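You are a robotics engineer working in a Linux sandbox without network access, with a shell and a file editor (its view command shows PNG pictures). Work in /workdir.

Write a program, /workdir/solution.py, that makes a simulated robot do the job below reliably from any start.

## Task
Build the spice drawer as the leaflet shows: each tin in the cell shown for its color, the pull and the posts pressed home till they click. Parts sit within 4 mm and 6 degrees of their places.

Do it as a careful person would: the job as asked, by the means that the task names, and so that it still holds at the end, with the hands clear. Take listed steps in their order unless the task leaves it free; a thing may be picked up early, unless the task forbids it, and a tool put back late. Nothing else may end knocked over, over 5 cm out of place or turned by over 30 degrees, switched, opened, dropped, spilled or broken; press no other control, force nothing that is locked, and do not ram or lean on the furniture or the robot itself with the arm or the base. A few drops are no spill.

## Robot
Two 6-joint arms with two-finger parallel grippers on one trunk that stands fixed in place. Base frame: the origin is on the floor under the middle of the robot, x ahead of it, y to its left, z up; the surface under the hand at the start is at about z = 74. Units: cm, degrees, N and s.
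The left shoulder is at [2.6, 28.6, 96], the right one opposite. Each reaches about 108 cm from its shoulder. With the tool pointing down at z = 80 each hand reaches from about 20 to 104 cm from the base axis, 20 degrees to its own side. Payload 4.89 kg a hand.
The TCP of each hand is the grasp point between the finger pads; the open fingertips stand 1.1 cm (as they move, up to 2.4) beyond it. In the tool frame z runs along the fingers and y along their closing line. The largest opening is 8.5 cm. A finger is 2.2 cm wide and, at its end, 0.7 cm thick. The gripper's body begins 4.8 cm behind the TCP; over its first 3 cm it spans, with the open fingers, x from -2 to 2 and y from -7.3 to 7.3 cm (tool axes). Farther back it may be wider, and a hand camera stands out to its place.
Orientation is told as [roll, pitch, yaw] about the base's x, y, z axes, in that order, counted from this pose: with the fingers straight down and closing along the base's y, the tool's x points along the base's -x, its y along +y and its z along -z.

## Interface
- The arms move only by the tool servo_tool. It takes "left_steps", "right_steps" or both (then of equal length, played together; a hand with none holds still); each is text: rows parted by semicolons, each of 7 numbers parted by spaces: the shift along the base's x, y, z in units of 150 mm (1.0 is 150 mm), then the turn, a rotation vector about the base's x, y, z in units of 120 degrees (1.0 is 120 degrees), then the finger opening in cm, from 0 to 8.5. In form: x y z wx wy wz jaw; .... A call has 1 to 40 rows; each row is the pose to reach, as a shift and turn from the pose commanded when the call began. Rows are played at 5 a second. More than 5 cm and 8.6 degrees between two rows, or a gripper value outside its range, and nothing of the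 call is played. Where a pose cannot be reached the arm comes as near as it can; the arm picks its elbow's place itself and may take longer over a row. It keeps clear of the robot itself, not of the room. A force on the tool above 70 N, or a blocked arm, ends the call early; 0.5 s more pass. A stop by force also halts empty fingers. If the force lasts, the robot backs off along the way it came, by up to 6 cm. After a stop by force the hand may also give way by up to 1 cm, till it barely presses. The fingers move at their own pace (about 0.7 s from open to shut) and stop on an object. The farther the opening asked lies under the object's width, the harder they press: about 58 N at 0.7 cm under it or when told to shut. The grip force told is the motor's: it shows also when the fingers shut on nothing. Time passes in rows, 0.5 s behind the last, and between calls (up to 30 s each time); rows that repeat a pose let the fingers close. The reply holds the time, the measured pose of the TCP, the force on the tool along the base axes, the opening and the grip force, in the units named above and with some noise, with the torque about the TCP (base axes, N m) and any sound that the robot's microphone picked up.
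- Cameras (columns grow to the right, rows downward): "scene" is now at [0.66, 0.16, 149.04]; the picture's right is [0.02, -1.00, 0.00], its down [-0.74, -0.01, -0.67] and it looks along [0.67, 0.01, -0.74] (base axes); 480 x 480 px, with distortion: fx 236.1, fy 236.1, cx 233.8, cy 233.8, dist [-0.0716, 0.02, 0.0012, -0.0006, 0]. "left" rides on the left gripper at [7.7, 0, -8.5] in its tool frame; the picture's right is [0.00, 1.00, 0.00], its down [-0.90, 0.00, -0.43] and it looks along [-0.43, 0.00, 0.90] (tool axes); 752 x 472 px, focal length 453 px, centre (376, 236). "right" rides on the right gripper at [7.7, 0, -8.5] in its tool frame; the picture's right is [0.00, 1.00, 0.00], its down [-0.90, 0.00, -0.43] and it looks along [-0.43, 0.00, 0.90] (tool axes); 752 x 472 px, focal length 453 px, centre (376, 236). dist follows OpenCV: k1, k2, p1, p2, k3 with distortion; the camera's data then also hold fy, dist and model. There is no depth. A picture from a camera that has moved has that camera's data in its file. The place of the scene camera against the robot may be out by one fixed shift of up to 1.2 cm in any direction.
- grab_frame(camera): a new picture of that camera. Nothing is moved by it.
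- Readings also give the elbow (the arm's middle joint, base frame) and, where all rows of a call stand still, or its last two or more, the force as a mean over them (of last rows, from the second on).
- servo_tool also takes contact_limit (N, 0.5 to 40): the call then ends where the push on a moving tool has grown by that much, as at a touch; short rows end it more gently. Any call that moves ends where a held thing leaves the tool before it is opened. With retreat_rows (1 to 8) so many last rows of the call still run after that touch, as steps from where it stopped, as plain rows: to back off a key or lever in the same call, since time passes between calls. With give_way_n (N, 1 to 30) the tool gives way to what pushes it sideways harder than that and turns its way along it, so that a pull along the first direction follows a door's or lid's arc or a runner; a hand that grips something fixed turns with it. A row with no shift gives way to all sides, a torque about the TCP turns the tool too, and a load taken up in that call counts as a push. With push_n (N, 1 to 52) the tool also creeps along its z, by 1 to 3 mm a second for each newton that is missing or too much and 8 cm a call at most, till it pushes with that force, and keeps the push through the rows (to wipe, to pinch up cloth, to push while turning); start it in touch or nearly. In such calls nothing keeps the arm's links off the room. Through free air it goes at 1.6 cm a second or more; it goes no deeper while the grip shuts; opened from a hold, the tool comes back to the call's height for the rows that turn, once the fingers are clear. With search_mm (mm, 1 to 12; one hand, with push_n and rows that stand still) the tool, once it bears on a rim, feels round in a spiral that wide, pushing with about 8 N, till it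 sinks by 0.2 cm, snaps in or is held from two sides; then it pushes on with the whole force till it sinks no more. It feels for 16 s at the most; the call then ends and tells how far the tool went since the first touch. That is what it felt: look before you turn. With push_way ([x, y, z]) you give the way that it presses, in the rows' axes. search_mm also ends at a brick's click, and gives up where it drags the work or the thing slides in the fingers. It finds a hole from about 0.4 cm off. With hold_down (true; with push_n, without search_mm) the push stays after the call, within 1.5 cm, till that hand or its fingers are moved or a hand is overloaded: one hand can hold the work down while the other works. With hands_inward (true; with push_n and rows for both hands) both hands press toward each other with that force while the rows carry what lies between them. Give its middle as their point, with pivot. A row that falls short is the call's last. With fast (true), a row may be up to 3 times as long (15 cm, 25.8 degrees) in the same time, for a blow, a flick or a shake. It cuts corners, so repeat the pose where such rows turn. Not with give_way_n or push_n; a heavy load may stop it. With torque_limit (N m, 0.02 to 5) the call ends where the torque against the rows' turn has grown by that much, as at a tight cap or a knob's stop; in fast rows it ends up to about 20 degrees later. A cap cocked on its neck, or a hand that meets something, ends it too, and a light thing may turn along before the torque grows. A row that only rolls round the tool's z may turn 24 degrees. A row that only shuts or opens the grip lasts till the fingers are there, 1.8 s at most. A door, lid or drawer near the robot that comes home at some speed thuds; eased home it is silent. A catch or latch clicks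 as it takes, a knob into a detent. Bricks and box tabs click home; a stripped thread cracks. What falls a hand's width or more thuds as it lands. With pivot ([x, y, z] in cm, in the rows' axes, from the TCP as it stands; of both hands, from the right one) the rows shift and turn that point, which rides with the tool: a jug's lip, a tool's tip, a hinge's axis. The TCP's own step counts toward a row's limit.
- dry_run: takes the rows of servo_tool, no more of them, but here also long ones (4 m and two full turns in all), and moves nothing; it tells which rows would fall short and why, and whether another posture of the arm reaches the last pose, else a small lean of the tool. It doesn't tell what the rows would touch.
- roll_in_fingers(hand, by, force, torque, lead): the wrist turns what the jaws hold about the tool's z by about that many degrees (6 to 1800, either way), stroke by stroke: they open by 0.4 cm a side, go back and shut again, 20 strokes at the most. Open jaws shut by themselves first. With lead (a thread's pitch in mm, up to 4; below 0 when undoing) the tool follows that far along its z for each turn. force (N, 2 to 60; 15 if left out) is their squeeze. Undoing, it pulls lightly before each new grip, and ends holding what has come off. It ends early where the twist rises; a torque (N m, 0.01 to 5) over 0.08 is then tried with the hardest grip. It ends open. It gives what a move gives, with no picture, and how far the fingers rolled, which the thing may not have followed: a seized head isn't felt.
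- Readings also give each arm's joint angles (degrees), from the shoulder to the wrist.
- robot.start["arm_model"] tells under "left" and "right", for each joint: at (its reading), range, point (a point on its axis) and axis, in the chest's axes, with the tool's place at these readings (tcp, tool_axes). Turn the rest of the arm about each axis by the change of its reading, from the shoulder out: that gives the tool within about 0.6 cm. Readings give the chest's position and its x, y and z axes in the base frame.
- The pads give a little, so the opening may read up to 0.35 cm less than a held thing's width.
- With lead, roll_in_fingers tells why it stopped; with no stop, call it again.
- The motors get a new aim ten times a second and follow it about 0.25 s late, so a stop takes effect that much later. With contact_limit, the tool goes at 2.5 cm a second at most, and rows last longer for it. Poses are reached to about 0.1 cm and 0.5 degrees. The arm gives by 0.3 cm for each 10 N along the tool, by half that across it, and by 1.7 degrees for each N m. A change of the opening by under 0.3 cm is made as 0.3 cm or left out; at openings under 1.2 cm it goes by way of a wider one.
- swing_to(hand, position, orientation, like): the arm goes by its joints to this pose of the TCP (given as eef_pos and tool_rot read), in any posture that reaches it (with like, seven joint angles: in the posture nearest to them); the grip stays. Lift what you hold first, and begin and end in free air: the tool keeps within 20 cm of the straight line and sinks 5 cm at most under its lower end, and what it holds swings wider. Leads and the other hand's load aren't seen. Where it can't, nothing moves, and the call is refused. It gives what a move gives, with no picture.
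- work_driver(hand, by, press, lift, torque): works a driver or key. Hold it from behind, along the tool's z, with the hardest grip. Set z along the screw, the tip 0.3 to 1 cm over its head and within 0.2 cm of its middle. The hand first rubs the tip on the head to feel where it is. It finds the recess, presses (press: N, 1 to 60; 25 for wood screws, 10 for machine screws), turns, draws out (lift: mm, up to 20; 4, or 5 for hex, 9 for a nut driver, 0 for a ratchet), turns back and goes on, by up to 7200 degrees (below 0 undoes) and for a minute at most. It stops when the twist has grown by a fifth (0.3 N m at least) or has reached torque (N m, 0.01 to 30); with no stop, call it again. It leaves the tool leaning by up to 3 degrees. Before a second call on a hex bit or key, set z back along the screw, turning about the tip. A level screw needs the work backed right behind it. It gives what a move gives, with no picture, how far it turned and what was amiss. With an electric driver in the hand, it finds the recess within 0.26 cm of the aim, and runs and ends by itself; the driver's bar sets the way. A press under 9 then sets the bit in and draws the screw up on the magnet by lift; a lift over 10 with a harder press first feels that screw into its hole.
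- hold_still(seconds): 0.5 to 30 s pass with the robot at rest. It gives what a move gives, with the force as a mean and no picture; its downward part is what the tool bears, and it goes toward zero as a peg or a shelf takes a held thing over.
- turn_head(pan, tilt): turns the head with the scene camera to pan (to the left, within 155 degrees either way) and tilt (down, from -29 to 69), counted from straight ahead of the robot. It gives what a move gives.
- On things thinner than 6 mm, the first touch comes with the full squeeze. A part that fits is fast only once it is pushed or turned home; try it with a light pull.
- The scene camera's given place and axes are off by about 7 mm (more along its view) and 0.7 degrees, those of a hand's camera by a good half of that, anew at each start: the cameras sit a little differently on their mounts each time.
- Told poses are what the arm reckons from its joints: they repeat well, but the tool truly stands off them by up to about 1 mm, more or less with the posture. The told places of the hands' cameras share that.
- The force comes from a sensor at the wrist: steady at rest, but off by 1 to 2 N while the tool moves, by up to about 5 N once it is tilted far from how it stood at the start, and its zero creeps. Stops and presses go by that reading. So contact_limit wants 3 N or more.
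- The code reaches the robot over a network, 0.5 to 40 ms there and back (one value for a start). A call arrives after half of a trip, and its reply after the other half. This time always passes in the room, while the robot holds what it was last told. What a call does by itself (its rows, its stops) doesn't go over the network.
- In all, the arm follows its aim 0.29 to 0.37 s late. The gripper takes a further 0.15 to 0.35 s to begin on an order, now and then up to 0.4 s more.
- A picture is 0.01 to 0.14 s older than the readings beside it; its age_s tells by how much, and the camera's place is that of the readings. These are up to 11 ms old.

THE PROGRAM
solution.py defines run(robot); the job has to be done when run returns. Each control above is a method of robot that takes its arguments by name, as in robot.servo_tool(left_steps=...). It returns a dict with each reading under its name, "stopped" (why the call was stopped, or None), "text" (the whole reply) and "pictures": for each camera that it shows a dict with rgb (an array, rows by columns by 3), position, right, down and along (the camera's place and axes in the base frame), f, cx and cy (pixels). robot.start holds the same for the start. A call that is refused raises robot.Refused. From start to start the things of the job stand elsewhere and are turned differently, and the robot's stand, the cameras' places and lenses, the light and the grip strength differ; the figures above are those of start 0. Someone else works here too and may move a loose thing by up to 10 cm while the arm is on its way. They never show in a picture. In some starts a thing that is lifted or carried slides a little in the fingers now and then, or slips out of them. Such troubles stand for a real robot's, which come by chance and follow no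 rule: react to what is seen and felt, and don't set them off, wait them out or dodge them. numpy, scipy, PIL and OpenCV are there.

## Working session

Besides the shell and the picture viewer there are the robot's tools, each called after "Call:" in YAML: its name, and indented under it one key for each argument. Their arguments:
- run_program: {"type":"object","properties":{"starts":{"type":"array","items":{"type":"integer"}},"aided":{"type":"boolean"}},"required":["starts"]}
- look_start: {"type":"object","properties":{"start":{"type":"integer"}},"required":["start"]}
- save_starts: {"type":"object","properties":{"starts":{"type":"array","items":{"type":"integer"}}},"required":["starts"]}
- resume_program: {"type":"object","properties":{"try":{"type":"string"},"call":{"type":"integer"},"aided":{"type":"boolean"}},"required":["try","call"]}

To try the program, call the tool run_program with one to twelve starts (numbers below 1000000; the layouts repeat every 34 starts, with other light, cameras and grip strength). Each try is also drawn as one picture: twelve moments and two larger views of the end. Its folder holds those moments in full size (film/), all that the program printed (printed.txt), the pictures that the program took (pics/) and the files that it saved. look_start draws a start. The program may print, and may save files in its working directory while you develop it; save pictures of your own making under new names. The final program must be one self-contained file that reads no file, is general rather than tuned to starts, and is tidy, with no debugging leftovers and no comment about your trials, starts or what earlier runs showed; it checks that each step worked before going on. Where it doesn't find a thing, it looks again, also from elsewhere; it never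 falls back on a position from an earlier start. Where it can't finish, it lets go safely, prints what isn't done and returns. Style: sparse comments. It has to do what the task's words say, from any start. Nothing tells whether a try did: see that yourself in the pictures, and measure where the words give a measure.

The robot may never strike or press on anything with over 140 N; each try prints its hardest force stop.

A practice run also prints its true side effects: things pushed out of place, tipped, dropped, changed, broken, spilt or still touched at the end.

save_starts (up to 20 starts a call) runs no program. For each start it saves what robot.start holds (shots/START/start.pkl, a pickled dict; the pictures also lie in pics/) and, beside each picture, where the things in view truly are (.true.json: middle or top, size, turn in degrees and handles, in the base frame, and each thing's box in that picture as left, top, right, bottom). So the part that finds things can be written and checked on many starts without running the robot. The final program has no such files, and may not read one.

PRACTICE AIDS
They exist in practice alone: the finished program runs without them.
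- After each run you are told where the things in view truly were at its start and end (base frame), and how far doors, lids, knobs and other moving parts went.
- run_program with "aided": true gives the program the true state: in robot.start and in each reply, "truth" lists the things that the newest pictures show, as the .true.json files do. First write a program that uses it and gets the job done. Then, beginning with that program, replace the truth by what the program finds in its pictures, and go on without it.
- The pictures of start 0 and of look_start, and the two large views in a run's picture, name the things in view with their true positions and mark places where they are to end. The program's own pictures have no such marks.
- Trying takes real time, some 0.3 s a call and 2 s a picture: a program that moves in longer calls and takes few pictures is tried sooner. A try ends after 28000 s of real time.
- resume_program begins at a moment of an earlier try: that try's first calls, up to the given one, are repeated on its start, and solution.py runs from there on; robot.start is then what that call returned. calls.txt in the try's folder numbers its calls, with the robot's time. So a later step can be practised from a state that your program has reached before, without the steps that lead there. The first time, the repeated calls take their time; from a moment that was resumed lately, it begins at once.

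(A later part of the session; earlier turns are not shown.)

```bash
cd /workdir && cat src/40_arm.py src/50_plan.py
```

```text
# ---------------------------------------------------------------- arms

UPPER_ARM, FOREARM, SHOULDER_OUT, WRIST_OUT, WRIST_LINK, HAND_LENGTH = 42.5, 39.2, 13.8, 13.4, 10.0, 24.2
WIDE = 8.5


def fingertip(jaw):
    """How far the fingertips stand beyond the TCP at this opening."""
    return 2.4 - 5.7 * (1 - np.sqrt(1 - ((jaw / 2 - 0.6) / 5.7) ** 2))


@lru_cache(maxsize=None)
def hand_spheres(jaw):
    """Spheres (x, y, z, radius) that fill the gripper, in the tool frame."""
    tip, half = fingertip(jaw), jaw / 2
    out = []
    for s in (1, -1):
        out += [(x, s * (half + 0.35), tip - z, 0.35) for x in (-0.75, -0.25, 0.25, 0.75)
                for z in (0.35, 0.9, 1.5, 2.2, 3.0)]
        out += [(0, s * (half + 0.8), tip - z, 0.7) for z in (1.3, 2.0, 2.7)]
        out += [(x, s * (half + y), tip - z, 0.8) for x in (-0.6, 0.6)
                for y, z in ((1.0, 4.0), (2.1, 4.2), (3.1, 4.7))]
        knuckle, root = np.array([half + 3.0, tip - 4.8]), np.array([5.4, -7.5])
        for k in (0.25, 0.5, 0.75, 1.0):
            y, z = knuckle + k * (root - knuckle)
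            out += [(0, s * y, z, 1.4), (0, s * (y - 2.4), z, 2.0)]
    out += [(0, 0, -z, 4.2) for z in (9.5, 12, 15, 18, 21, 24, 27)]
    out += [(8.2, 0, -9.3, 2.2), (5.5, 0, -10.5, 1.4), (-4.4, 0, -8.0, 1.8), (-4.4, 0, -10.0, 1.8)]
    return np.array(out)


def hand_at(T, jaw):
    hand = hand_spheres(jaw)
    return np.c_[apply(T, hand[:, :3]), hand[:, 3]]


def apart(a, b):
    """The room between two sets of spheres."""
    return (cdist(a[:, :3], b[:, :3]) - a[:, 3:] - b[:, 3]).min(initial=np.inf)


class Arm:
    def __init__(self, robot, name):
        self.robot, self.name = robot, name
        self.side = 1 if name == "left" else -1
        self.base = np.add(robot.start["chest position"], robot.start["arm_model"][name]["point"][0])
        self.ranges = np.array(robot.start["arm_model"][name]["range"])[[0, 1, 3, 4, 5, 6]]
        self.camera = Camera(robot.start, name)
        self.jaw, self.clicks = WIDE, 0
        self.read(robot.start)

    def read(self, reply):
        roll, pitch, yaw = reply[self.name + "_tool_rot"]
        self.now = tool(reply[self.name + "_eef_pos"], yaw, pitch, roll)
        self.force = np.array(reply[self.name + "_contact_force"])
        self.torque = np.array(reply[self.name + "_wrist_torque"])
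        self.width = reply[self.name + "_gripper_width"]
        self.stopped, self.text = reply["stopped"], reply["text"]
        self.clicks += any(line.startswith("heard") and ("snap" in line or "click" in line) for line in self.text.splitlines())

    def posture(self, T):
        """The arm at a tool pose: cm of stretch to spare, the tool's unwrapped yaw and the links as spheres."""
        along = T[:3, 2]
        wrist = T[:3, 3] - HAND_LENGTH * along - self.base
        radius = np.hypot(wrist[0], wrist[1])
        if radius < WRIST_OUT + 6:
            return None
        heading = np.arctan2(wrist[1], wrist[0]) + self.side * np.arcsin(WRIST_OUT / radius)
        ahead = np.array([np.cos(heading), np.sin(heading), 0])
        left = np.array([-ahead[1], ahead[0], 0])
        link = np.array([-along[2] * left[1], along[2] * left[0], along[0] * left[1] - along[1] * left[0]])
        if np.linalg.norm(link) < 0.3:
            return None
        link /= np.linalg.norm(link)
        end = wrist - WRIST_LINK * link
        stretch = np.hypot(end @ ahead, end[2])
        spare = UPPER_ARM + FOREARM - stretch
        if spare < 0.2 or stretch < 14:
            return None
        elbow = np.arccos((stretch ** 2 - UPPER_ARM ** 2 - FOREARM ** 2) / (2 * UPPER_ARM * FOREARM))
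        lift = np.arctan2(end @ ahead, end[2]) - np.arctan2(FOREARM * np.sin(elbow), UPPER_ARM + FOREARM * np.cos(elbow))
        spin = np.arctan2(-T[:3, 1] @ link, -T[:3, 0] @ link)
        joints = np.degrees([-self.side * heading, lift, elbow, lift + elbow + np.arctan2(link[2], link @ ahead),
                             np.arccos(self.side * along @ left), spin])
        if np.any(joints < self.ranges[:, 0] + 1) or np.any(joints > self.ranges[:, 1] - 3):
            return None
        yaw = angles(T @ DOWN)[0]
        yaw += 360 * round((np.degrees(heading + spin) - yaw) / 360)
        out = self.side * left
        bend = UPPER_ARM * (np.sin(lift) * ahead + np.array([0, 0, np.cos(lift)]))
        fore = end + (WRIST_OUT - 0.7) * out
        links = [(wrist, end - 2 * link, 4.3, 3), (end, fore + 1.7 * out, 4.3, 4), (fore, bend - 0.7 * out, 4.5, 8),
                 (bend + out, bend - (SHOULDER_OUT + 1) * out, 6, 3), (bend - SHOULDER_OUT * out, -SHOULDER_OUT * out, 6, 6)]
        spheres = [(*(self.base + a + (b - a) * k / n), r) for a, b, r, n in links for k in range(n + 1)]
        return spare, yaw, np.array(spheres)

    def spheres(self, T, jaw):
        posture = self.posture(T)
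        return np.r_[hand_at(T, jaw), posture[2]] if posture else hand_at(T, jaw)

    def line(self, A, B, step=4.0, turn=7.0):
        """Poses from A to B that turn the way the wrist can."""
        ends = []
        for T in (A, B):
            euler, posture = angles(T @ DOWN), self.posture(T)
            euler[0] = posture[1] if posture else np.nan
            ends.append(np.r_[T[:3, 3], euler])
        a, b = ends
        if np.isnan(a[3] + b[3]):
            a[3] = angles(A @ DOWN)[0]
            b[3] = a[3] + wrap(angles(B @ DOWN)[0] - a[3])
        d = b - a
        n = max(1, int(np.ceil(max(np.linalg.norm(d[:3]) / step, np.linalg.norm(d[3:]) / turn) - 1e-6)))
        return [tool((a + d * k / n)[:3], *(a + d * k / n)[3:]) for k in range(1, n + 1)]

    def row(self, T):
        turn = Rotation.from_matrix(T[:3, :3] @ self.now[:3, :3].T).as_rotvec(degrees=True)
        return np.r_[T[:3, 3] - self.now[:3, 3], turn]

    def play(self, poses, jaw=None, **options):
        """Plays the poses as rows, in as few calls as may be; tells whether the last one was reached without a stop."""
        self.jaw = self.jaw if jaw is None else jaw
        while poses:
            rows = np.array([self.row(T) for T in poses[:40]])
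            steps = np.linalg.norm(np.diff(rows, axis=0, prepend=0).reshape(-1, 2, 3), axis=2)
            n = np.argmax(np.r_[np.any(steps > (4.9, 8.5), axis=1), True])
            if not n:
                poses = [blend(self.now, poses[0], 0.5)] + poses
                continue
            text = "; ".join(" ".join("%.6f" % v for v in (*row[:3] / 15, *row[3:] / 120, self.jaw)) for row in rows[:n])
            try:
                self.read(self.robot.servo_tool(**{self.name + "_steps": text}, **options))
            except self.robot.Refused as refusal:
                raise Trouble("the %s arm refused a move (%s)" % (self.name, refusal))
            trace(self, poses[n - 1], options)  #dev
            distance, angle = gap(self.now, poses[n - 1])
            if self.stopped or distance > 0.6 or angle > 2.5:
                return False
            poses = poses[n:]
        return True

    def move(self, T, jaw=None, step=4.0, rest=0, **options):
        return self.play(self.line(self.now, T, step) + [T] * rest, jaw, **options)

    def grip(self, jaw):
        self.play([self.now] * 4, jaw)

    def look(self):
        view = View(self.robot.grab_frame(camera=self.name)["pictures"][self.name], self.camera, max(0.0, self.width))
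        note_view(view)  #dev
        return view

    def nudge(self, *shifts):
        """Goes through these shifts from the pose last commanded; gives the force and torque at rest."""
        self.play([shifted(self.now, by) for by in shifts + shifts[-1:] * 2])
        return np.r_[self.force, self.torque]

    def settle(self, goal):
        """Moves to the goal as nearly as the arm's steps of 0.1 cm and 0.5 degrees allow."""
        unit = np.repeat([0.1, 0.5], 3)
        for _ in range(3):
            wanted = np.r_[goal[:3, 3] - self.now[:3, 3], untwist(goal @ inv(self.now))[3:]]
            if np.all(np.abs(wanted) < 0.62 * unit):
                return
            turned = twist(np.rint(wanted / unit) * unit) @ shifted(self.now, -self.now[:3, 3])
            self.move(shifted(turned, self.now[:3, 3]), step=1, rest=1)

    def lower(self, z, limit, step=0.3):
        """Goes straight down to this height or to a touch; tells whether it got there."""
        end = raised(self.now, z - self.now[2, 3])
        return self.play(self.line(self.now, end, step), contact_limit=limit)

    def press(self, most, free, travel=0.5):
        """Pushes down in steps until a click, this force or the end of the travel, and comes up out of the push.

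        Gives the height at which the tool then stands.
        """
        clicks, floor = self.clicks, self.now[2, 3] - travel
        for _ in range(9):
            push = self.force[2] - free[2]
            if self.clicks > clicks or push > most - 2 or self.now[2, 3] < floor:
                break
            self.nudge(np.array([0, 0, -np.clip((most - push) / 25, 0.1, 0.45)]))
            note("  press", round(self.now[2, 3] - floor - travel, 2), self.force - free, self.clicks - clicks)  #dev
        for _ in range(6):
            push = self.force[2] - free[2]
            if push < 4:
                break
            self.nudge(np.array([0, 0, max(0.1, push / 30)]))
        return self.now[2, 3]
# ---------------------------------------------------------------- planning

CARRY_Z = 88.0
LOOK_TILTS = [(pitch, roll) for pitch in (20, 10, 0, -12, -25, -40) for roll in (0, -12, 12, -25, 25, -38, 38)]


class Planner:
    """Judges poses of one arm, with the points of what it holds (tool frame), and finds ways between them."""

    def __init__(self, arm, other, walls, things, load=np.zeros((0, 3))):
        self.arm, self.walls, self.things = arm, Solids(walls), Solids(things)
        self.load = np.c_[load, np.zeros(len(load))]
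        self.other = np.zeros((0, 4)) if other is None else other.spheres(other.now, round(max(other.width, 0), 1))

    def room(self, T, jaw):
        """The room left to walls and the other arm, and that to loose things."""
        posture = self.arm.posture(T)
        if posture is None:
            return -np.inf, -np.inf
        spare, _, links = posture
        hand = np.r_[hand_spheres(jaw), self.load]
        body = np.r_[np.c_[apply(T, hand[:, :3]), hand[:, 3]], links]
        points, radii = body[:, :3], body[:, 3]
        fixed = min(spare - 1.0, (self.walls.distance(points) - radii).min(), apart(body, self.other) - 4)
        slack = np.where(radii > 1.5, 0.6, 0)
        return fixed, (self.things.distance(points) - radii - slack).min()

    def free(self, T, jaw, margin=0.0):
        fixed, loose = self.room(T, jaw)
        return fixed >= 0 and loose >= margin

    def through(self, start, stops, jaw, least):
        path, at = [], start
        for stop in stops:
            if max(gap(at, stop)) > 0.05:
                path += self.arm.line(at, stop, 4.6, 8.0)
            at = stop
        for before, T in zip([start] + path, path):
            for k in (0.5, 1):
                if np.any(np.less(self.room(blend(before, T, k), jaw), least)):
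                    return None
        return path or [at]

    def lowest(self, T, jaw):
        hand = np.r_[hand_spheres(jaw), self.load]
        return np.min(apply(T, hand[:, :3])[:, 2] - hand[:, 3])

    def route(self, start, goal, jaw, tries=200):
        """Poses from the start to the goal, over the top of all loose things where the arm reaches, or None."""
        ends = np.array([self.room(start, jaw), self.room(goal, jaw)])
        if ends[1, 0] < -0.3:
            return None
        if not np.isfinite(ends[0, 0]):
            return self.arm.line(start, goal)
        least = np.minimum(ends.min(0) - 0.15, (0, 2))
        lifts = [max(0, CARRY_Z - self.lowest(T, jaw)) for T in (start, goal)]
        near = gap(start, goal)[0] < 8 and gap(start, goal)[1] < 25
        plans = [[]] * int(near) + [[raised(start, lifts[0] * k + more), raised(goal, lifts[1] * k + more)]
                               for k, more in ((1, 0), (1, 4), (0.5, 0), (1, 9))]
        random = np.random.default_rng(0)
        yaws = sorted(self.arm.posture(T)[1] for T in (start, goal))
        for k in range(tries):
            heading, reach = np.radians(random.uniform(-15, 70)) * -self.arm.side, random.uniform(45, 78)
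            place = self.arm.base + reach * np.array([np.cos(heading), np.sin(heading), 0])
            if k % 3 < 2:
                place = (place + start[:3, 3] + goal[:3, 3]) / 3
            middle = tool((*place[:2], 90), random.uniform(yaws[0] - 15, yaws[1] + 15))
            middle = raised(middle, CARRY_Z - self.lowest(middle, jaw) + random.uniform(0, 3 + k / 15))
            up, down = (raised(T, lift * random.uniform(0, 1) ** 0.5) for T, lift in zip((start, goal), lifts))
            plans.append([up, middle, down])
        for stops in plans:
            path = all(self.arm.posture(T) for T in stops) and self.through(start, stops + [goal], jaw, least)
            if path:
                return path
        return None

    def viewpoints(self, target, distance, yaw, sight=None, spread=(0, -25, 25, -55, 55, -90, 90, -130, 130)):
        """Free tool poses that aim the camera at the target, the best first; sight is the way to look along."""
        sight = (0, 0, -1) if sight is None else sight
        choices = []
        for turn, (pitch, roll) in itertools.product(spread, LOOK_TILTS):
            T = tool((0, 0, 0), yaw + turn, pitch, roll)
            eye = T @ MOUNT
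            off = np.degrees(np.arccos(np.clip(eye[:3, 2] @ sight, -1, 1)))
            cost = off + 0.3 * abs(turn) + 0.5 * abs(pitch) + 0.3 * abs(roll)
            choices.append((cost, shifted(T, target - distance * eye[:3, 2] - eye[:3, 3])))
        return (T for _, T in sorted(choices, key=lambda c: c[0]) if self.free(T, WIDE, 2.5))


class Handling:
    """How a kind of part is taken and put in.

    width: between the pads. depth: of the fingertips under its top. entry: how far above its seat it first meets
    the drawer. lift: how deep it stands in its rest. offsets: of the grip along it, with their costs.
    gaps: beside each finger. drops: how far above its seat it may be let go.
    """

    def __init__(self, width, depth, entry, lift, offsets, leans, turns, gaps=(0.8, 0.5), drops=(0,), click=False):
        self.width, self.depth, self.entry, self.lift, self.offsets = width, depth, entry, lift, offsets
        self.leans, self.turns, self.gaps, self.drops, self.click = leans, turns, gaps, drops, click


@lru_cache(maxsize=None)
def top_grips(shape):
    """Tool poses in an upright part's frame with their costs and the width between the pads, the cheapest first."""
    how = HANDLING[shape]
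    grips = [(cost + abs(lean) * (0.12 if lean > 0 else 0.16),
              pose(yaw=yaw) @ tool((offset, 0, 1.0 - how.depth), 0, lean) @ pose((0, 0, 1.0 - fingertip(how.width))), how.width)
             for offset, cost in how.offsets for lean in how.leans for yaw in range(0, 360, shape.period and 180 or 15)]
    return sorted(grips, key=lambda g: g[0])


@lru_cache(maxsize=None)
def any_grips(shape):
    """The like for a part that may lie any way up."""
    size, grips = shape.high - shape.low, []
    if shape.period:
        pinches = [(pose(shape.middle), *size), (pose(shape.middle, roll=90), *size[[0, 2, 1]])]
    else:
        pinches = [(pose(shape.middle, pitch=90), 3.6 if shape is POST else size[2], *size[:2]),
                   (pose(shape.middle, pitch=90) @ pose(yaw=90), 1.4, size[2], size[0])]
    if shape is PULL:
        pinches.append((pose(shape.middle, roll=-26), size[0], np.hypot(*size[1:]), 1.6))
    for (frame, length, width, height), lean in itertools.product(pinches, range(-45, 46, 15)):
        half, end = height / 2, length / 2 - (0.6 if lean else 0.1) - length / 20 * bool(shape.period)
        depths = (half + 0.5, half - 0.08, half - 0.25) if half < 2 else (2.5 - half if shape.period else 1.4,)
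        for offset, side, yaw, (k, depth) in itertools.product(np.linspace(-end, end, 9), (0, 180), (0, 180), enumerate(depths)):
            tips = frame @ pose(roll=side) @ tool((offset, 0, -depth), yaw, lean)
            grips.append((3 + 0.2 * abs(offset) + 0.04 * abs(lean) + 0.5 * k, tips @ pose((1.1 * np.sign(lean), 0, -fingertip(width))), width))
    return sorted((g for g in grips if g[2] < 8), key=lambda g: g[0])


def hooks(jaw):
    """Tool poses with the sides of the fingers against an edge along x, to draw it towards -y."""
    for lean in (30, 20, 40, 48, 55, -20, -30):
        way = np.sign(lean)
        yield tool((0, 0, 0), -90 * way, lean) @ pose((1.1 * way, 0, 0.9 - fingertip(jaw)))


def presses():
    """Tool poses in a part's frame with a shut fingertip on the middle of its top."""
    for lean, yaw in itertools.product((0, 12, 24), range(0, 360, 30)):
        yield tool((0, 0, 0), yaw, lean) @ pose((0.9 * bool(lean), 0.3, -fingertip(0)))


ANY_TURN = tuple(range(0, 360, 15))
HANDLING = {
    LONG: Handling(0.6, 2.5, 5.4, 1.8, ((0, 0), (2.5, 0.7), (5, 1.5), (8.3, 3), (10, 4), (11.7, 6)),
                   (0, 8, 15, 22, 30, 38, 46, 54), (0, 180), drops=(0, 1, 2)),
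    SHORT: Handling(0.6, 2.4, 5.4, 1.8, ((-5.5, 0), (0, 1.5), (5.8, 2.5)), (0, 10, -10, 20, -20, 30, 40), (0, 180)),
    FRONT: Handling(1.8, 3.4, 5.1, 2.0, ((0, 0), (-5, 3), (5, 3)), (0, 10, -10, 20, -20, 30), (0,)),
    PULL: Handling(3.8, 1.25, 1.7, 0.3, ((0, 0), (2, 2)), (0, 10, -10, 20, -20, 30, 40), (0,), gaps=(1.0, 0.6), click=True),
    POST: Handling(1.4, 3.3, 1.4, 1.2, ((0, 0),), (0, 8, -8, 16, -16, 24, -24, 32, -32), ANY_TURN, gaps=(0.7, 0.45), click=True),
    RAIL: Handling(1.4, 1.3, 1.2, 0.4, ((-4.4, 0), (0, 2), (4.4, 4)), (0, 10, -10, 20, -20, 30), (0, 180), gaps=(0.6, 0.4)),
    **{tin: Handling(5.6, 1.9, 5.4, 0.3, ((0, 0),), (0, 10, -10, 20, -20, 30, -30, 40), ANY_TURN, gaps=(1.1, 0.6), drops=(0, 0.6))
       for tin in TINS.values()}}
```

```bash
cd /workdir && cat src/60_bench.py
```

```text
# ---------------------------------------------------------------- what stands where

STOCK = {FRONT: 1, **{tin: 1 for tin in TINS.values()}, SHORT: 3, LONG: 2, POST: 4, RAIL: 2, PULL: 1}
NO_LOAD = np.zeros((0, 3))


class Thing:
    """home is its place in its rest or on the table, seat its pose in the box's frame once it is fitted.

    misses counts how often it was not found where it was thought to be.
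    """

    def __init__(self, shape, T):
        self.shape, self.pose, self.home, self.seat, self.misses = shape, T, T, None, 0

    @property
    def at_home(self):
        return self.pose is self.home

    @property
    def upright(self):
        return self.pose[2, 2] > 0.9999

    def correct(self, T):
        self.home, self.pose = T if self.at_home else self.home, T

    @property
    def rest(self):
        return self.home, RESTS.get(self.shape, [])


def turned_like(T, old):
    """Of a pose and its half turn, the one nearer to an earlier pose."""
    return T if T[:3, 0] @ old[:3, 0] > 0 else T @ pose(yaw=180)


class Bench:
    """Knows the table and the things on it, and gets the arms about."""

    def __init__(self, robot):
        self.arms = [Arm(robot, "right"), Arm(robot, "left")]
        self.table = find_table(robot.start["pictures"]["scene"])
        self.things, self.views, self.table_doubt = [], [], 4.0
        self.box = self.leaflet = self.plan = self.busy = None

    def other(self, arm):
        return self.arms[arm is self.arms[0]]

    def stock(self, shape):
        return [t for t in self.things if t.shape is shape and t.seat is None]

    def seated(self, shape):
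        return [t for t in self.things if t.shape is shape and t.seat is not None]

    def placed(self, *skip):
        return [(t.pose, t.shape.solids) for t in self.things if t not in skip]

    def around(self, *skip):
        return self.placed(*skip) + [t.rest for t in self.things]

    def stand(self):
        """The leaflet with its stand, or the whole strip that it may be in."""
        leaflet, half = (self.table @ pose((6, 0, 0)), 40) if self.leaflet is None else (self.leaflet, 22)
        return leaflet @ pose(pitch=30), [block((-0.7, 5), (-half, half), (0, 30.5))]

    def planner(self, arm, skip=(), load=NO_LOAD, alone=False):
        room = TABLE.solids + [block((-150, 60), (self.table_doubt - 61.9, -90), (-74, 150)), block((36, 70), (-90, 150), (-74, 150))]
        walls = [(self.table, room), self.stand(), (np.eye(4), [block((-10, 21), (-57, 57), (0, 81))])]
        things = self.placed(*skip) + [t.rest for t in self.things if not (t in skip and t.at_home and len(load))]
        if self.plan is None:
            things.append((self.table, [block((-35, 35), (-60, 60), (0, 13))]))
        return Planner(arm, None if alone else self.other(arm), walls, things, load)

    def set_box(self, T):
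        self.box.pose = T
        for thing in self.things:
            if thing.seat is not None:
                thing.pose = T @ thing.seat

    # ---- getting about

    def go(self, arm, goals, planner, jaw=WIDE, holding=False):
        """Takes the arm to the first of the goals that it finds a way to."""
        for goal in itertools.islice(goals, 4):
            path = planner.route(arm.now, goal, jaw if holding else max(jaw, arm.width))
            if path:
                if arm.play(path + [goal], None if holding else jaw):
                    return True
                if arm.stopped and not holding:
                    self.table_doubt += 1.0
                    raise Trouble("the %s arm met something" % arm.name)
                return False
        return False

    def park(self, arm):
        planner = self.planner(arm)
        goals = (tool((x, arm.side * y, 106), arm.side * yaw)
                 for x, y in ((40, 42), (44, 34), (44, 24)) for yaw in (0, -30, 30, -60, 60))
        return self.go(arm, (T for T in goals if planner.free(T, WIDE, 2)), planner)

    def use(self, arm):
        """Sends the other arm out of the way."""
        if self.busy is not arm:
            self.park(self.other(arm))
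        self.busy = arm

    def nearest_arms(self, point):
        return sorted(self.arms, key=lambda a: np.linalg.norm(point[:2] - a.base[:2]) - 8 * (a is self.busy))

    def view_of(self, arm, target, distance, yaw=None, **options):
        self.use(arm)
        planner = self.planner(arm)
        yaw = angles(self.table)[0] if yaw is None else yaw
        return arm.look() if self.go(arm, planner.viewpoints(target, distance, yaw, **options), planner) else None

    # ---- looking

    def survey(self, shift=0.0):
        spots = [apply(self.table, (x + shift / 2, y + shift, 2)) for x, y in
                 ((-14, -42), (10, -42), (10, -14), (-14, -14), (-14, 14), (10, 14), (10, 42), (-14, 42))]
        for spot in spots:
            for arm in self.arms if spot[1] < 0 else self.arms[::-1]:
                view = self.view_of(arm, spot, 42)
                if view:
                    view.tone = table_tone(view, self.table)
                    self.views.append(view)
                    break
        for arm in self.arms:
            arm.camera.tone = np.median([v.tone for v in self.views if v.camera is arm.camera] or [v.tone for v in self.views], axis=0)

    def find_all(self, shape, count, others):
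        for shift in (7, -7, None):
            poses = find(shape, count, self.views, self.table, (34, 59), others)
            if len(poses) == count:
                return poses
            if shift:
                self.survey(shift)
        raise Trouble("the %s was not found" % shape.name)

    def calibrate(self, arm, around):
        """Corrects the arm's camera on the box; gives the close views."""
        centre, close = self.box.pose[:3, 3], []
        heading = np.degrees(np.arctan2(*(centre - arm.base)[1::-1]))
        for turn, distance in ((110, 30), (40, 26), (-40, 34), (-110, 30))[::arm.side]:
            close.append(self.view_of(arm, centre, distance, heading + turn, spread=(0, -15, 15, -30, 30, -50, 50)))
        close = [v for v in close if v]
        for views in (close + [v for v in self.views if v.camera is arm.camera], close):
            box, used = calibrate(arm.camera, self.box.pose, views, around)
            if len([v for v in close if v in used]) >= min(3, max(len(close), 1)):
                self.box.pose = box
                note("calibrated", arm.name, arm.camera.error, len(used), box[:3, 3], angles(box))  #dev
                return close
            arm.camera.error = np.zeros(7)
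            found = find(BOX, 1, close[-2:], self.box.pose, (14, 14), [])
            self.box.pose = found[0] if found else self.box.pose
        return []

    def turn_right_way(self, thing, views):
        """Settles which way round a part stands, with more looks from its sides where that isn't plain."""
        for side in (30, 210, 120, 300, 70, 250, None):
            around = self.around(thing)
            T, margin = which_way(thing.shape, thing.pose, views, around)
            thing.correct(T)
            note("which way", thing.shape.name, angles(thing.pose)[0], margin)  #dev
            if margin > 9 or side is None:
                return
            arm, yaw = self.nearest_arms(thing.pose[:3, 3])[0], np.degrees(np.arctan2(thing.pose[1, 3], thing.pose[0, 3])) + side - 60
            view = self.view_of(arm, thing.pose[:3, 3] - (0, 0, 2), 27, yaw, sight=apply(pose(yaw=yaw), (0.64, 0, -0.77)))
            if view:
                views = views + [view]
                thing.correct(Fit(thing.shape, thing.pose, [view], (0.7, 0.7, 0, 0, 0, 2), around).pose)

    def read_leaflet(self):
        ahead = self.table[:3, :3] @ (0.82, 0, -0.57)
        views = [v for v in self.views if abs(apply(inv(self.table), v.hand[:3, 3])[1]) < 25]
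        for y, distance in ((-4, 36), (-12, 32), (4, 32), (-18, 38), (12, 38)):
            target = apply(self.table, (16, y, 7)) if self.leaflet is None else apply(self.leaflet, on_sheet(10.5 + y / 4, 6))
            view = self.view_of(self.nearest_arms(target)[0], target, distance, sight=ahead)
            if view:
                views.append(view)
                self.leaflet = find_leaflet(views, self.table, self.placed())
                plan = self.leaflet is not None and read_plan(view, self.leaflet)
                if plan:
                    return plan
        raise Trouble("the leaflet could not be read")

    def look_round(self):
        self.survey()
        self.box = Thing(BOX, self.find_all(BOX, 1, [])[0])
        front = find(FRONT, 1, self.views, self.table, (34, 59), [])
        close = []
        for arm in sorted(self.arms, key=lambda a: a is not self.busy):
            around = [(T, FRONT.solids) for T in front]
            close += self.calibrate(arm, around) or self.calibrate(arm, around)
        self.things = [self.box]
        for shape, count in STOCK.items():
            if shape is POST:
                rack = Thing(POST_RACK, self.find_all(POST_RACK, 1, self.things)[0])
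                self.things += [rack] + [Thing(POST, rack.pose @ pose((x, 0, 4.8))) for x in (-6.3, -2.1, 2.1, 6.3)]
            else:
                self.things += [Thing(shape, T) for T in self.find_all(shape, count, self.things)]
        fit = Fit(TABLE, self.table, self.views, (4.5, 4.5, 0, 0, 0, 2.5), self.placed())
        note("table q %.2f n %d" % (fit.quality, fit.seen), fit.pose[:2, 3], angles(fit.pose)[0].round(1), untwist(inv(self.table) @ fit.pose), fit.doubt)  #dev
        if fit.quality > 0.3:
            self.table, self.table_doubt = fit.pose, self.table_doubt - 4
        for t in self.things: note(t.shape.name, t.pose[:3, 3], angles(t.pose)[0].round(1))  #dev
        self.plan = self.read_leaflet()
        note(self.plan, "leaflet", untwist(inv(self.table) @ self.leaflet))  #dev
        self.turn_right_way(self.box, close)
        for shape in (FRONT, PULL):
            self.turn_right_way(self.stock(shape)[0], self.views + close)
        pickle.dump((self.table, self.leaflet, [(t.shape.name, t.pose) for t in self.things]), open("bench.pkl", "wb"))  #dev

    def look_again(self, shape):
        """Finds the box and the loose parts of this shape anew."""
        self.views = []
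        self.survey()
        inside = [t for t in self.things if t.seat is not None]
        fit = Fit(BOX, self.box.pose, self.views, (0.5, 0.5, 0, 0, 0, 1), self.placed(self.box))
        note("box again q %.2f" % fit.quality, untwist(inv(self.box.pose) @ fit.pose))  #dev
        if fit.quality < 0.4:
            others = [t for t in self.things if t not in inside + [self.box]]
            self.set_box(turned_like(self.find_all(BOX, 1, others)[0], self.box.pose))
        standing = [t for t in self.stock(shape) if t.at_home and t.misses < 2]
        others = [t for t in self.things if t.shape is not shape or t in inside]
        if shape is POST:
            rack = self.stock(POST_RACK)[0]
            others.remove(rack)
            T = turned_like(self.find_all(POST_RACK, 1, others)[0], rack.pose)
            self.move_stock(POST, T @ inv(rack.pose))
            rack.correct(T)
        elif standing:
            poses = find(shape, len(self.stock(shape)), self.views, self.table, (34, 59), others)
            costs = [[gap(part.pose, T)[0] for T in poses] for part in standing]
            pairs = [(standing[i], poses[j]) for i, j in zip(*linear_sum_assignment(costs))]
            standing = [part for part, _ in pairs]
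            for part, T in pairs:
                note("again", shape.name, untwist(inv(part.pose) @ turned_like(T, part.pose)))  #dev
                part.correct(turned_like(T, part.pose))
        for part in self.stock(shape):
            if part not in standing:
                self.hunt(part)

    def views_round(self, point, heading):
        """Close views of a point from three sides."""
        views = []
        for yaw in np.degrees(np.arctan2(point[1], point[0])) + heading + np.array([0, 120, 240]):
            sight = apply(pose(yaw=yaw), (0.5, 0, -0.87))
            for arm in self.nearest_arms(point):
                view = self.view_of(arm, point, 33, sight=sight)
                if view:
                    views.append(view)
                    break
        return views

    def hunt(self, part):
        """Finds a part that may lie anywhere in any attitude, beginning where it was last known."""
        shape, around = part.shape, self.around(part) + [self.stand()]
        table = raised(self.table, TABLE_Z - self.table[2, 3])
        likely, views, best = [part.pose, part.home], [], (0, None)
        for attempt in range(5):
            place = np.r_[apply(likely[0], shape.middle)[:2], TABLE_Z]
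            views = self.views_round(place + (0, 0, 2), 40 * attempt) + views[:3]
            area = shifted(table, place - table[:3, 3])
            quality, T = find_fallen(shape, views + self.views, area, [20 + shape.high[0] / 2] * 2, around, likely)
            off = np.linalg.norm(apply(T, shape.middle)[:2] - place[:2])
            note("hunt", shape.name, [v.number for v in views[:3]], "q %.2f off %.1f" % (quality, off), apply(T, shape.middle), T[2, :3])  #dev
            best = max(best, (quality * (off < 12), T), key=lambda found: found[0])
            if best[0] > 0.52 - 0.05 * attempt:
                return self.set_found(part, best[1], views)
            if quality < 0.4 and attempt % 2:
                self.survey(7 * (attempt - 2))
                T = find_fallen(shape, self.views, table, (35, 60), around)[1]
            likely = [T] + likely
        raise Trouble("the %s was not found" % shape.name)

    def set_found(self, part, T, views):
        shape = part.shape
        if shape in (LONG, SHORT):
            T, margin = which_way(shape, T, views, self.around(part))
            note("which way up", round(margin, 1))  #dev
        part.pose = T = squared(shape, T)
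        note("found", shape.name, apply(T, shape.middle), angles(T))  #dev
        if part.upright and abs(T[2, 3] - TABLE_Z - shape.top) < 0.01 and (shape not in RESTS or gap(T, part.home)[0] < 6):
            part.home = T
        if part.upright and shape.period == 360:
            self.turn_right_way(part, views)

    def move_stock(self, shape, change):
        for thing in self.things:
            if thing.shape is shape:
                at_home, thing.home = thing.at_home, change @ thing.home
                thing.pose = thing.home if at_home else thing.pose

    def sight(self, part, view):
        """Corrects an upright part's pose by a close view, or tells that it isn't there."""
        fit = Fit(part.shape, part.pose, [view], (0.45, 0.45, 0, 0, 0, 1.5 * bool(part.shape.period)), self.around(part))
        note("sight", part.shape.name, view.number, "q %.2f n %d" % (fit.quality, fit.seen), untwist(inv(part.pose) @ fit.pose)[[0, 1, 5]])  #dev
        if fit.seen >= 15:
            if fit.quality < 0.27:
                part.misses += 1
                raise Trouble("the %s is not where it was" % part.shape.name)
            part.correct(fit.pose)
```

```bash
cd /workdir && sed -n 1,270p src/70_job.py
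```

```text
# ---------------------------------------------------------------- the job

HOVER = 8.0
WITHDRAWN = pose((0, 0, -11))
REST_PLAY = (4.3, 20.0)
SWEEPS = [(0, 0.3), (0.15, 0.3), (-0.3, 0.3), (0.45, 0.4), (-0.6, 0.4)]


class Move:
    """One way to handle a part: the arm, the tool's pose in the part's frame, the width held and the opening before.

    yaw: of the wrist as it takes the part. meeting: the part's pose where it is taken from the other hand.
    seat: the part's pose in the box's frame. drop: how far above that it is let go.
    """

    def __init__(self, cost, arm, part, grip, width, jaw, yaw=None):
        self.cost, self.arm, self.part, self.grip, self.width, self.jaw, self.yaw = cost, arm, part, grip, width, jaw, yaw
        self.shape, self.how = part.shape, HANDLING[part.shape]
        self.meeting, self.seat, self.drop, self.tries = None, None, 0, 0
        self.depth = self.how.depth if part.at_home else 4.5

    def but(self, **changes):
        other = copy.copy(self)
        vars(other).update(changes)
        return other

    @property
    def holding(self):
        return self.arm.jaw == 0 and abs(self.arm.width - self.width + 0.1) < 0.35


class Draw:
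    """One way to slide a part across its length, by two fingers behind one side; with skew it turns by so much."""

    def __init__(self, part, side, skew, distance):
        self.part, self.skew, self.distance = part, skew, distance
        self.jaw = WIDE if part.shape in RESTS else 3.0
        self.lever = (self.jaw / 2 + 0.5) * np.sign(skew)
        self.edge = pose(yaw=side) @ pose((-0.5 * self.lever, part.shape.high[1], 0))
        self.start = part.pose @ self.edge

    def change(self, distance):
        return self.start @ pose(yaw=self.skew) @ pose((0, -distance, 0)) @ inv(self.start)

    def stops(self, hook):
        frame = self.part.pose @ self.edge @ pose(yaw=self.skew)
        return [frame @ shifted(hook, (self.lever, y, z))
                for y, z in ((0.6, HOVER), (0.6, 2), (0.6, 0), (-self.distance, 0))]


class Job(Bench):
    def __init__(self, robot):
        super().__init__(robot)
        self.drawn = dict.fromkeys(STOCK, np.eye(4))
        self.current = None

    # ---- choosing a grip

    @staticmethod
    def judge(planner, T, width, gaps, drops=(0,), hover=HOVER):
        """Cost, wrist yaw, opening and drop for the fingers round a part at this pose, or None if they don't fit."""
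        jaws = [min(width + 2 * side, WIDE) for side in gaps]
        if not planner.arm.posture(T) or not planner.free(backed(T, hover), jaws[0], 0.1):
            return None
        for drop, (k, jaw) in itertools.product(drops, enumerate(jaws)):
            rooms = np.array([planner.room(backed(T, drop + up), jaw) for up in (0, hover / 2)]).min(0)
            if rooms[0] >= 0 and rooms[1] >= 0.1:
                spare, yaw, _ = planner.arm.posture(backed(T, hover))
                return 2 * drop + k + 3 * max(0, 0.6 - rooms[1]) + 0.5 * max(0, 5 - spare), yaw, jaw, drop
        return None

    def takes(self, part, arm):
        """Ways for the arm to get hold of a part as it stands or lies, roughly the best first."""
        planner, shape = self.planner(arm, [part], alone=True), part.shape
        for cost, grip, width in top_grips(shape) * bool(part.upright) + any_grips(shape) * (not part.at_home):
            T = part.pose @ grip
            if T[2, 2] < -0.55 and abs(T[2, 1]) < 0.75 and planner.lowest(T, width) > TABLE_Z:
                fits = self.judge(planner, T, width, HANDLING[shape].gaps)
                if fits:
                    yield Move(cost + fits[0] + 0.6 * (arm is not self.busy), arm, part, grip, width, fits[2], fits[1])

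    def puts(self, take, seat, planner, known):
        """The ways in which this hold lets the part be put in its seat."""
        how = take.how
        level = take.grip[2, 2] < -0.45 and abs(take.grip[2, 1]) < 0.01 and (take.grip @ MOUNT)[2, 2] < -0.5
        for turn in how.turns if level else ():
            goal = self.box.pose @ seat @ pose(yaw=turn) @ take.grip
            key = tuple(np.round(goal.ravel(), 2) + 0)
            if key not in known:
                known[key] = self.judge(planner, goal, take.width, (0.35,), how.drops, how.entry + 4)
            if known[key]:
                cost, yaw, _, drop = known[key]
                yield take.but(cost=take.cost + cost + abs(take.yaw - yaw) / 90, seat=seat @ pose(yaw=turn), drop=drop)

    def moves(self, seat, parts):
        """Ways for either arm to take one of the parts and put it in the seat, the best first."""
        found = []
        for arm, part in itertools.product(self.arms, parts):
            planner, known = self.planner(arm, [part], alone=True), {}
            for take in self.takes(part, arm):
                if len(found) > 8 and take.cost > min(m.cost for m in found) + 3:
                    break
                found += self.puts(take, seat, planner, known)
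        return sorted(found, key=lambda m: m.cost)

    def carrier(self, move, alone=False):
        load = apply(inv(move.grip), move.shape.outline((50, 0, 0))[:, 0])
        return self.planner(move.arm, [move.part], load[::len(load) // 60 + 1], alone)

    def first_with_way(self, moves):
        for move in moves[:4] + moves[4::len(moves) // 12 + 1]:
            start = backed(move.part.pose @ move.grip, move.how.lift + 1.5)
            goal = raised(self.box.pose @ move.seat @ move.grip, move.how.entry + 2.5)
            if self.carrier(move, alone=True).route(start, goal, move.width, 60):
                return [move]
        return None

    def choose(self, shape, seat):
        """The holds, in their order, that bring a part of this shape to the seat. A part out of its place goes first."""
        for part in self.stock(shape):
            holds = not part.at_home and (self.first_with_way(self.moves(seat, [part])) or self.relay(part, seat))
            if holds:
                return holds
        moves = self.moves(seat, self.stock(shape))
        if (not moves or moves[0].cost > 8.5) and self.draw_near(shape, seat, moves[0].cost if moves else np.inf):
            self.look_again(shape)
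            moves = self.moves(seat, self.stock(shape))
        holds = self.first_with_way(moves)
        if not holds:
            raise Trouble("no arm can bring the %s to its place" % shape.name)
        return holds

    # ---- drawing a far part nearer

    def draws(self, shape, seat):
        """The cost of fitting a part after each way to draw it along, with that way."""
        group = [t for t in self.things if t.shape is shape]
        empty = [t for t in self.stock(POST_RACK) if not self.stock(POST)]
        full = Solids(self.placed(*group, *empty) + [t.rest for t in self.things if t not in group and t.seat is None])
        light = Solids([(t.pose, t.shape.solids) for t in empty] + [t.rest for t in self.things if t not in group])
        solids = [(t.home, s) for t in group for s in RESTS.get(shape, []) + shape.solids * (t.seat is None)]
        footprint = np.concatenate([apply(T, [s[:3] + s[3:6] * (u, v, -1) for u in np.linspace(-1, 1, 9) for v in (-1, 1)])
                                    for T, s in solids]) + (0, 0, 0.5)
        distances, skews = (np.arange(1.2, 5.5, 0.6), (0, 15, -15)) if shape in RESTS else (np.arange(2.0, 21, 2), (0, 10, -10, 32, -32))
        middle = shifted(group[0].home, (group[-1].home - group[0].home)[:3, 3] / 2)
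        before = [(t.pose, t.home) for t in group]
        for part, side, skew in itertools.product(self.stock(shape), (0, 180), skews):
            tight = 1.5
            for distance in distances:
                draw = Draw(part, side, skew, distance)
                points = apply(draw.change(distance), footprint)
                astray = np.greater(gap(draw.change(distance) @ middle, inv(self.drawn[shape]) @ middle), REST_PLAY).any()
                if full.distance(points).min() < 0.1 or (astray if shape in RESTS else light.distance(points).min() < 0.5):
                    break
                self.move_stock(shape, draw.change(distance))
                moves = self.moves(seat, [part])
                for thing, was in zip(group, before):
                    thing.pose, thing.home = was
                if moves:
                    yield moves[0].cost + 0.1 * distance + tight + bool(skew) + (light.distance(points).min() < 0), draw
                    tight /= 2

    def draw_near(self, shape, seat, cost):
        """Hooks a part that is hard to reach and slides it, with its rest, to where it is easier; tells whether it did."""
        if not shape.period or not all(t.at_home for t in self.stock(shape)):
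            return False
        for new_cost, draw in sorted(self.draws(shape, seat), key=lambda d: d[0]):
            for hook, arm in itertools.product(hooks(draw.jaw), self.nearest_arms(draw.part.pose[:3, 3])):
                planner, stops = self.planner(arm, [draw.part], alone=True), draw.stops(hook)
                if new_cost < cost - 1.5 and all(min(planner.room(T, draw.jaw)) > -0.25 for T in stops):
                    note("draw", shape.name, arm.name, draw.distance, round(cost, 1), round(new_cost, 1), angles(stops[0] @ DOWN), draw.skew)  #dev
                    self.use(arm)
                    if self.go(arm, stops[:1], self.planner(arm), draw.jaw):
                        self.pull_along(arm, draw, hook)
                        return True
        return False

    def pull_along(self, arm, draw, hook):
        self.sight(draw.part, arm.look())
        _, above, behind, end = draw.stops(hook)
        way = (end - behind)[:3, 3] / gap(end, behind)[0]
        arm.move(above, step=1.5, rest=1)
        if arm.move(behind, step=0.4, contact_limit=5):
            arm.move(end, step=0.4, contact_limit=10)
            slid = max(0, draw.distance - gap(arm.now, end)[0])
            self.move_stock(draw.part.shape, draw.change(slid))
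            self.drawn[draw.part.shape] = draw.change(slid) @ self.drawn[draw.part.shape]
            arm.move(shifted(arm.now, -0.7 * way), step=0.5)
        arm.move(raised(arm.now, 6), step=1.2)

    # ---- taking a part

    def take(self, move):
        arm, part = move.arm, move.part
        self.use(arm)
        planner = self.planner(arm)
        hovers = (backed(part.pose @ move.grip, HOVER + more) for more in (4, 2, 0))
        if not self.go(arm, (T for T in hovers if planner.free(T, WIDE, 0.3)), planner):
            if not self.go(arm, [backed(part.pose @ move.grip, HOVER)], planner, move.jaw):
                raise Trouble("no way to the " + part.shape.name)
        if part.upright:
            self.sight(part, arm.look())
        goal = part.pose @ move.grip
        if np.any(np.less(self.planner(arm, [part]).room(goal, move.jaw), (-0.5, -0.25))):
            raise Trouble("no room for the fingers at the " + part.shape.name)
        self.current = move
        arm.move(backed(goal, move.depth + 1.5), move.jaw, step=1.5, rest=1)
        if arm.play(arm.line(arm.now, goal, 0.5) + [goal], contact_limit=5) or gap(arm.now, goal)[0] < 0.2:
            arm.grip(0)
        if not move.holding:
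            part.misses += 1
            raise Trouble("the fingers missed the " + part.shape.name)
        move.grip = inv(part.pose) @ arm.now
        arm.move(backed(arm.now, (move.how.lift if part.at_home else move.how.entry) + 1.5), step=0.8)
        self.check_hold(move)

    @staticmethod
    def check_hold(move):
        if not move.holding:
            move.part.pose = move.arm.now @ inv(move.grip)
            raise Trouble("the %s slipped out of the fingers" % move.shape.name)

    def in_hand(self, move, view):
        """The pose of the held part; where it has plainly slid in the fingers, the grip is set right."""
        shape, turn = move.shape, bool(move.shape.period)
        square = pose(yaw=angles(move.grip @ DOWN)[0] * (not turn))
        guess = view.hand @ inv(move.grip) @ square
        firm = Fit(shape, guess, [view], (0.1 if turn else 0.35, 0.25, 0, 0, 0, 0.6 * turn),
                   spread=(0.01 if turn else 0.15, 0.1, 0.01, 0, 0, 0.2 * turn))
        slid = Fit(shape, guess, [view], (1.5, 0.25, 2.0, 0, 8, 0.5 * turn))
        note("in hand", view.number, "q %.2f n %d" % (firm.quality, firm.seen), untwist(inv(guess) @ firm.pose)[[0, 1, 5]], "loose %.2f" % slid.quality, untwist(inv(guess) @ slid.pose)[[0, 2, 4]])  #dev
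        margin = 0.12 if move.tries > 1 else 0.33 if shape in (LONG, SHORT, RAIL) else 0.25
        if slid.quality > firm.quality + margin and np.greater(gap(guess, slid.pose), (0.5, 2.5)).any():
            note("  SLID")  #dev
            move.grip = square @ inv(slid.pose) @ view.hand
            firm = slid
        return firm.pose @ inv(square)

    def carry(self, move, goals):
        there = self.go(move.arm, goals, self.carrier(move), move.width, holding=True)
        self.check_hold(move)
        if not there:
            raise Trouble("no way on with the " + move.shape.name)

    def let_go(self, move):
        arm = move.arm
        arm.grip(min(max(arm.width, move.width + 0.7), WIDE))
        if arm.now[2, 3] < CARRY_Z + 7:
            arm.move(backed(arm.now, move.depth + 1), step=1)
            arm.move(backed(arm.now, 5), WIDE, step=1.2, rest=1)
        self.current = None

    def set_down(self, move):
        """Puts the held part back."""
        arm, part, lift = move.arm, move.part, move.how.lift
        self.carry(move, [backed(part.pose @ move.grip, lift + 2 if part.at_home else move.how.entry + 1.5)])
        goal = part.pose @ move.grip
        if part.at_home and lift > 0.3:
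            view = arm.look()
            goal = part.pose @ inv(self.in_hand(move, view)) @ view.hand
            arm.move(raised(goal, lift + 0.5), step=0.5, contact_limit=5)
            self.ease_in(arm, goal, lift, part.pose)
            arm.lower(goal[2, 3] - 0.3, 5)
        elif arm.move(backed(goal, 0.8), step=0.5, contact_limit=5):
            arm.move(backed(goal, -0.5), step=0.12, contact_limit=3)
        self.let_go(move)

    # ---- passing a fallen part from hand to hand

    def meeting(self, giver, taker, planners):
```

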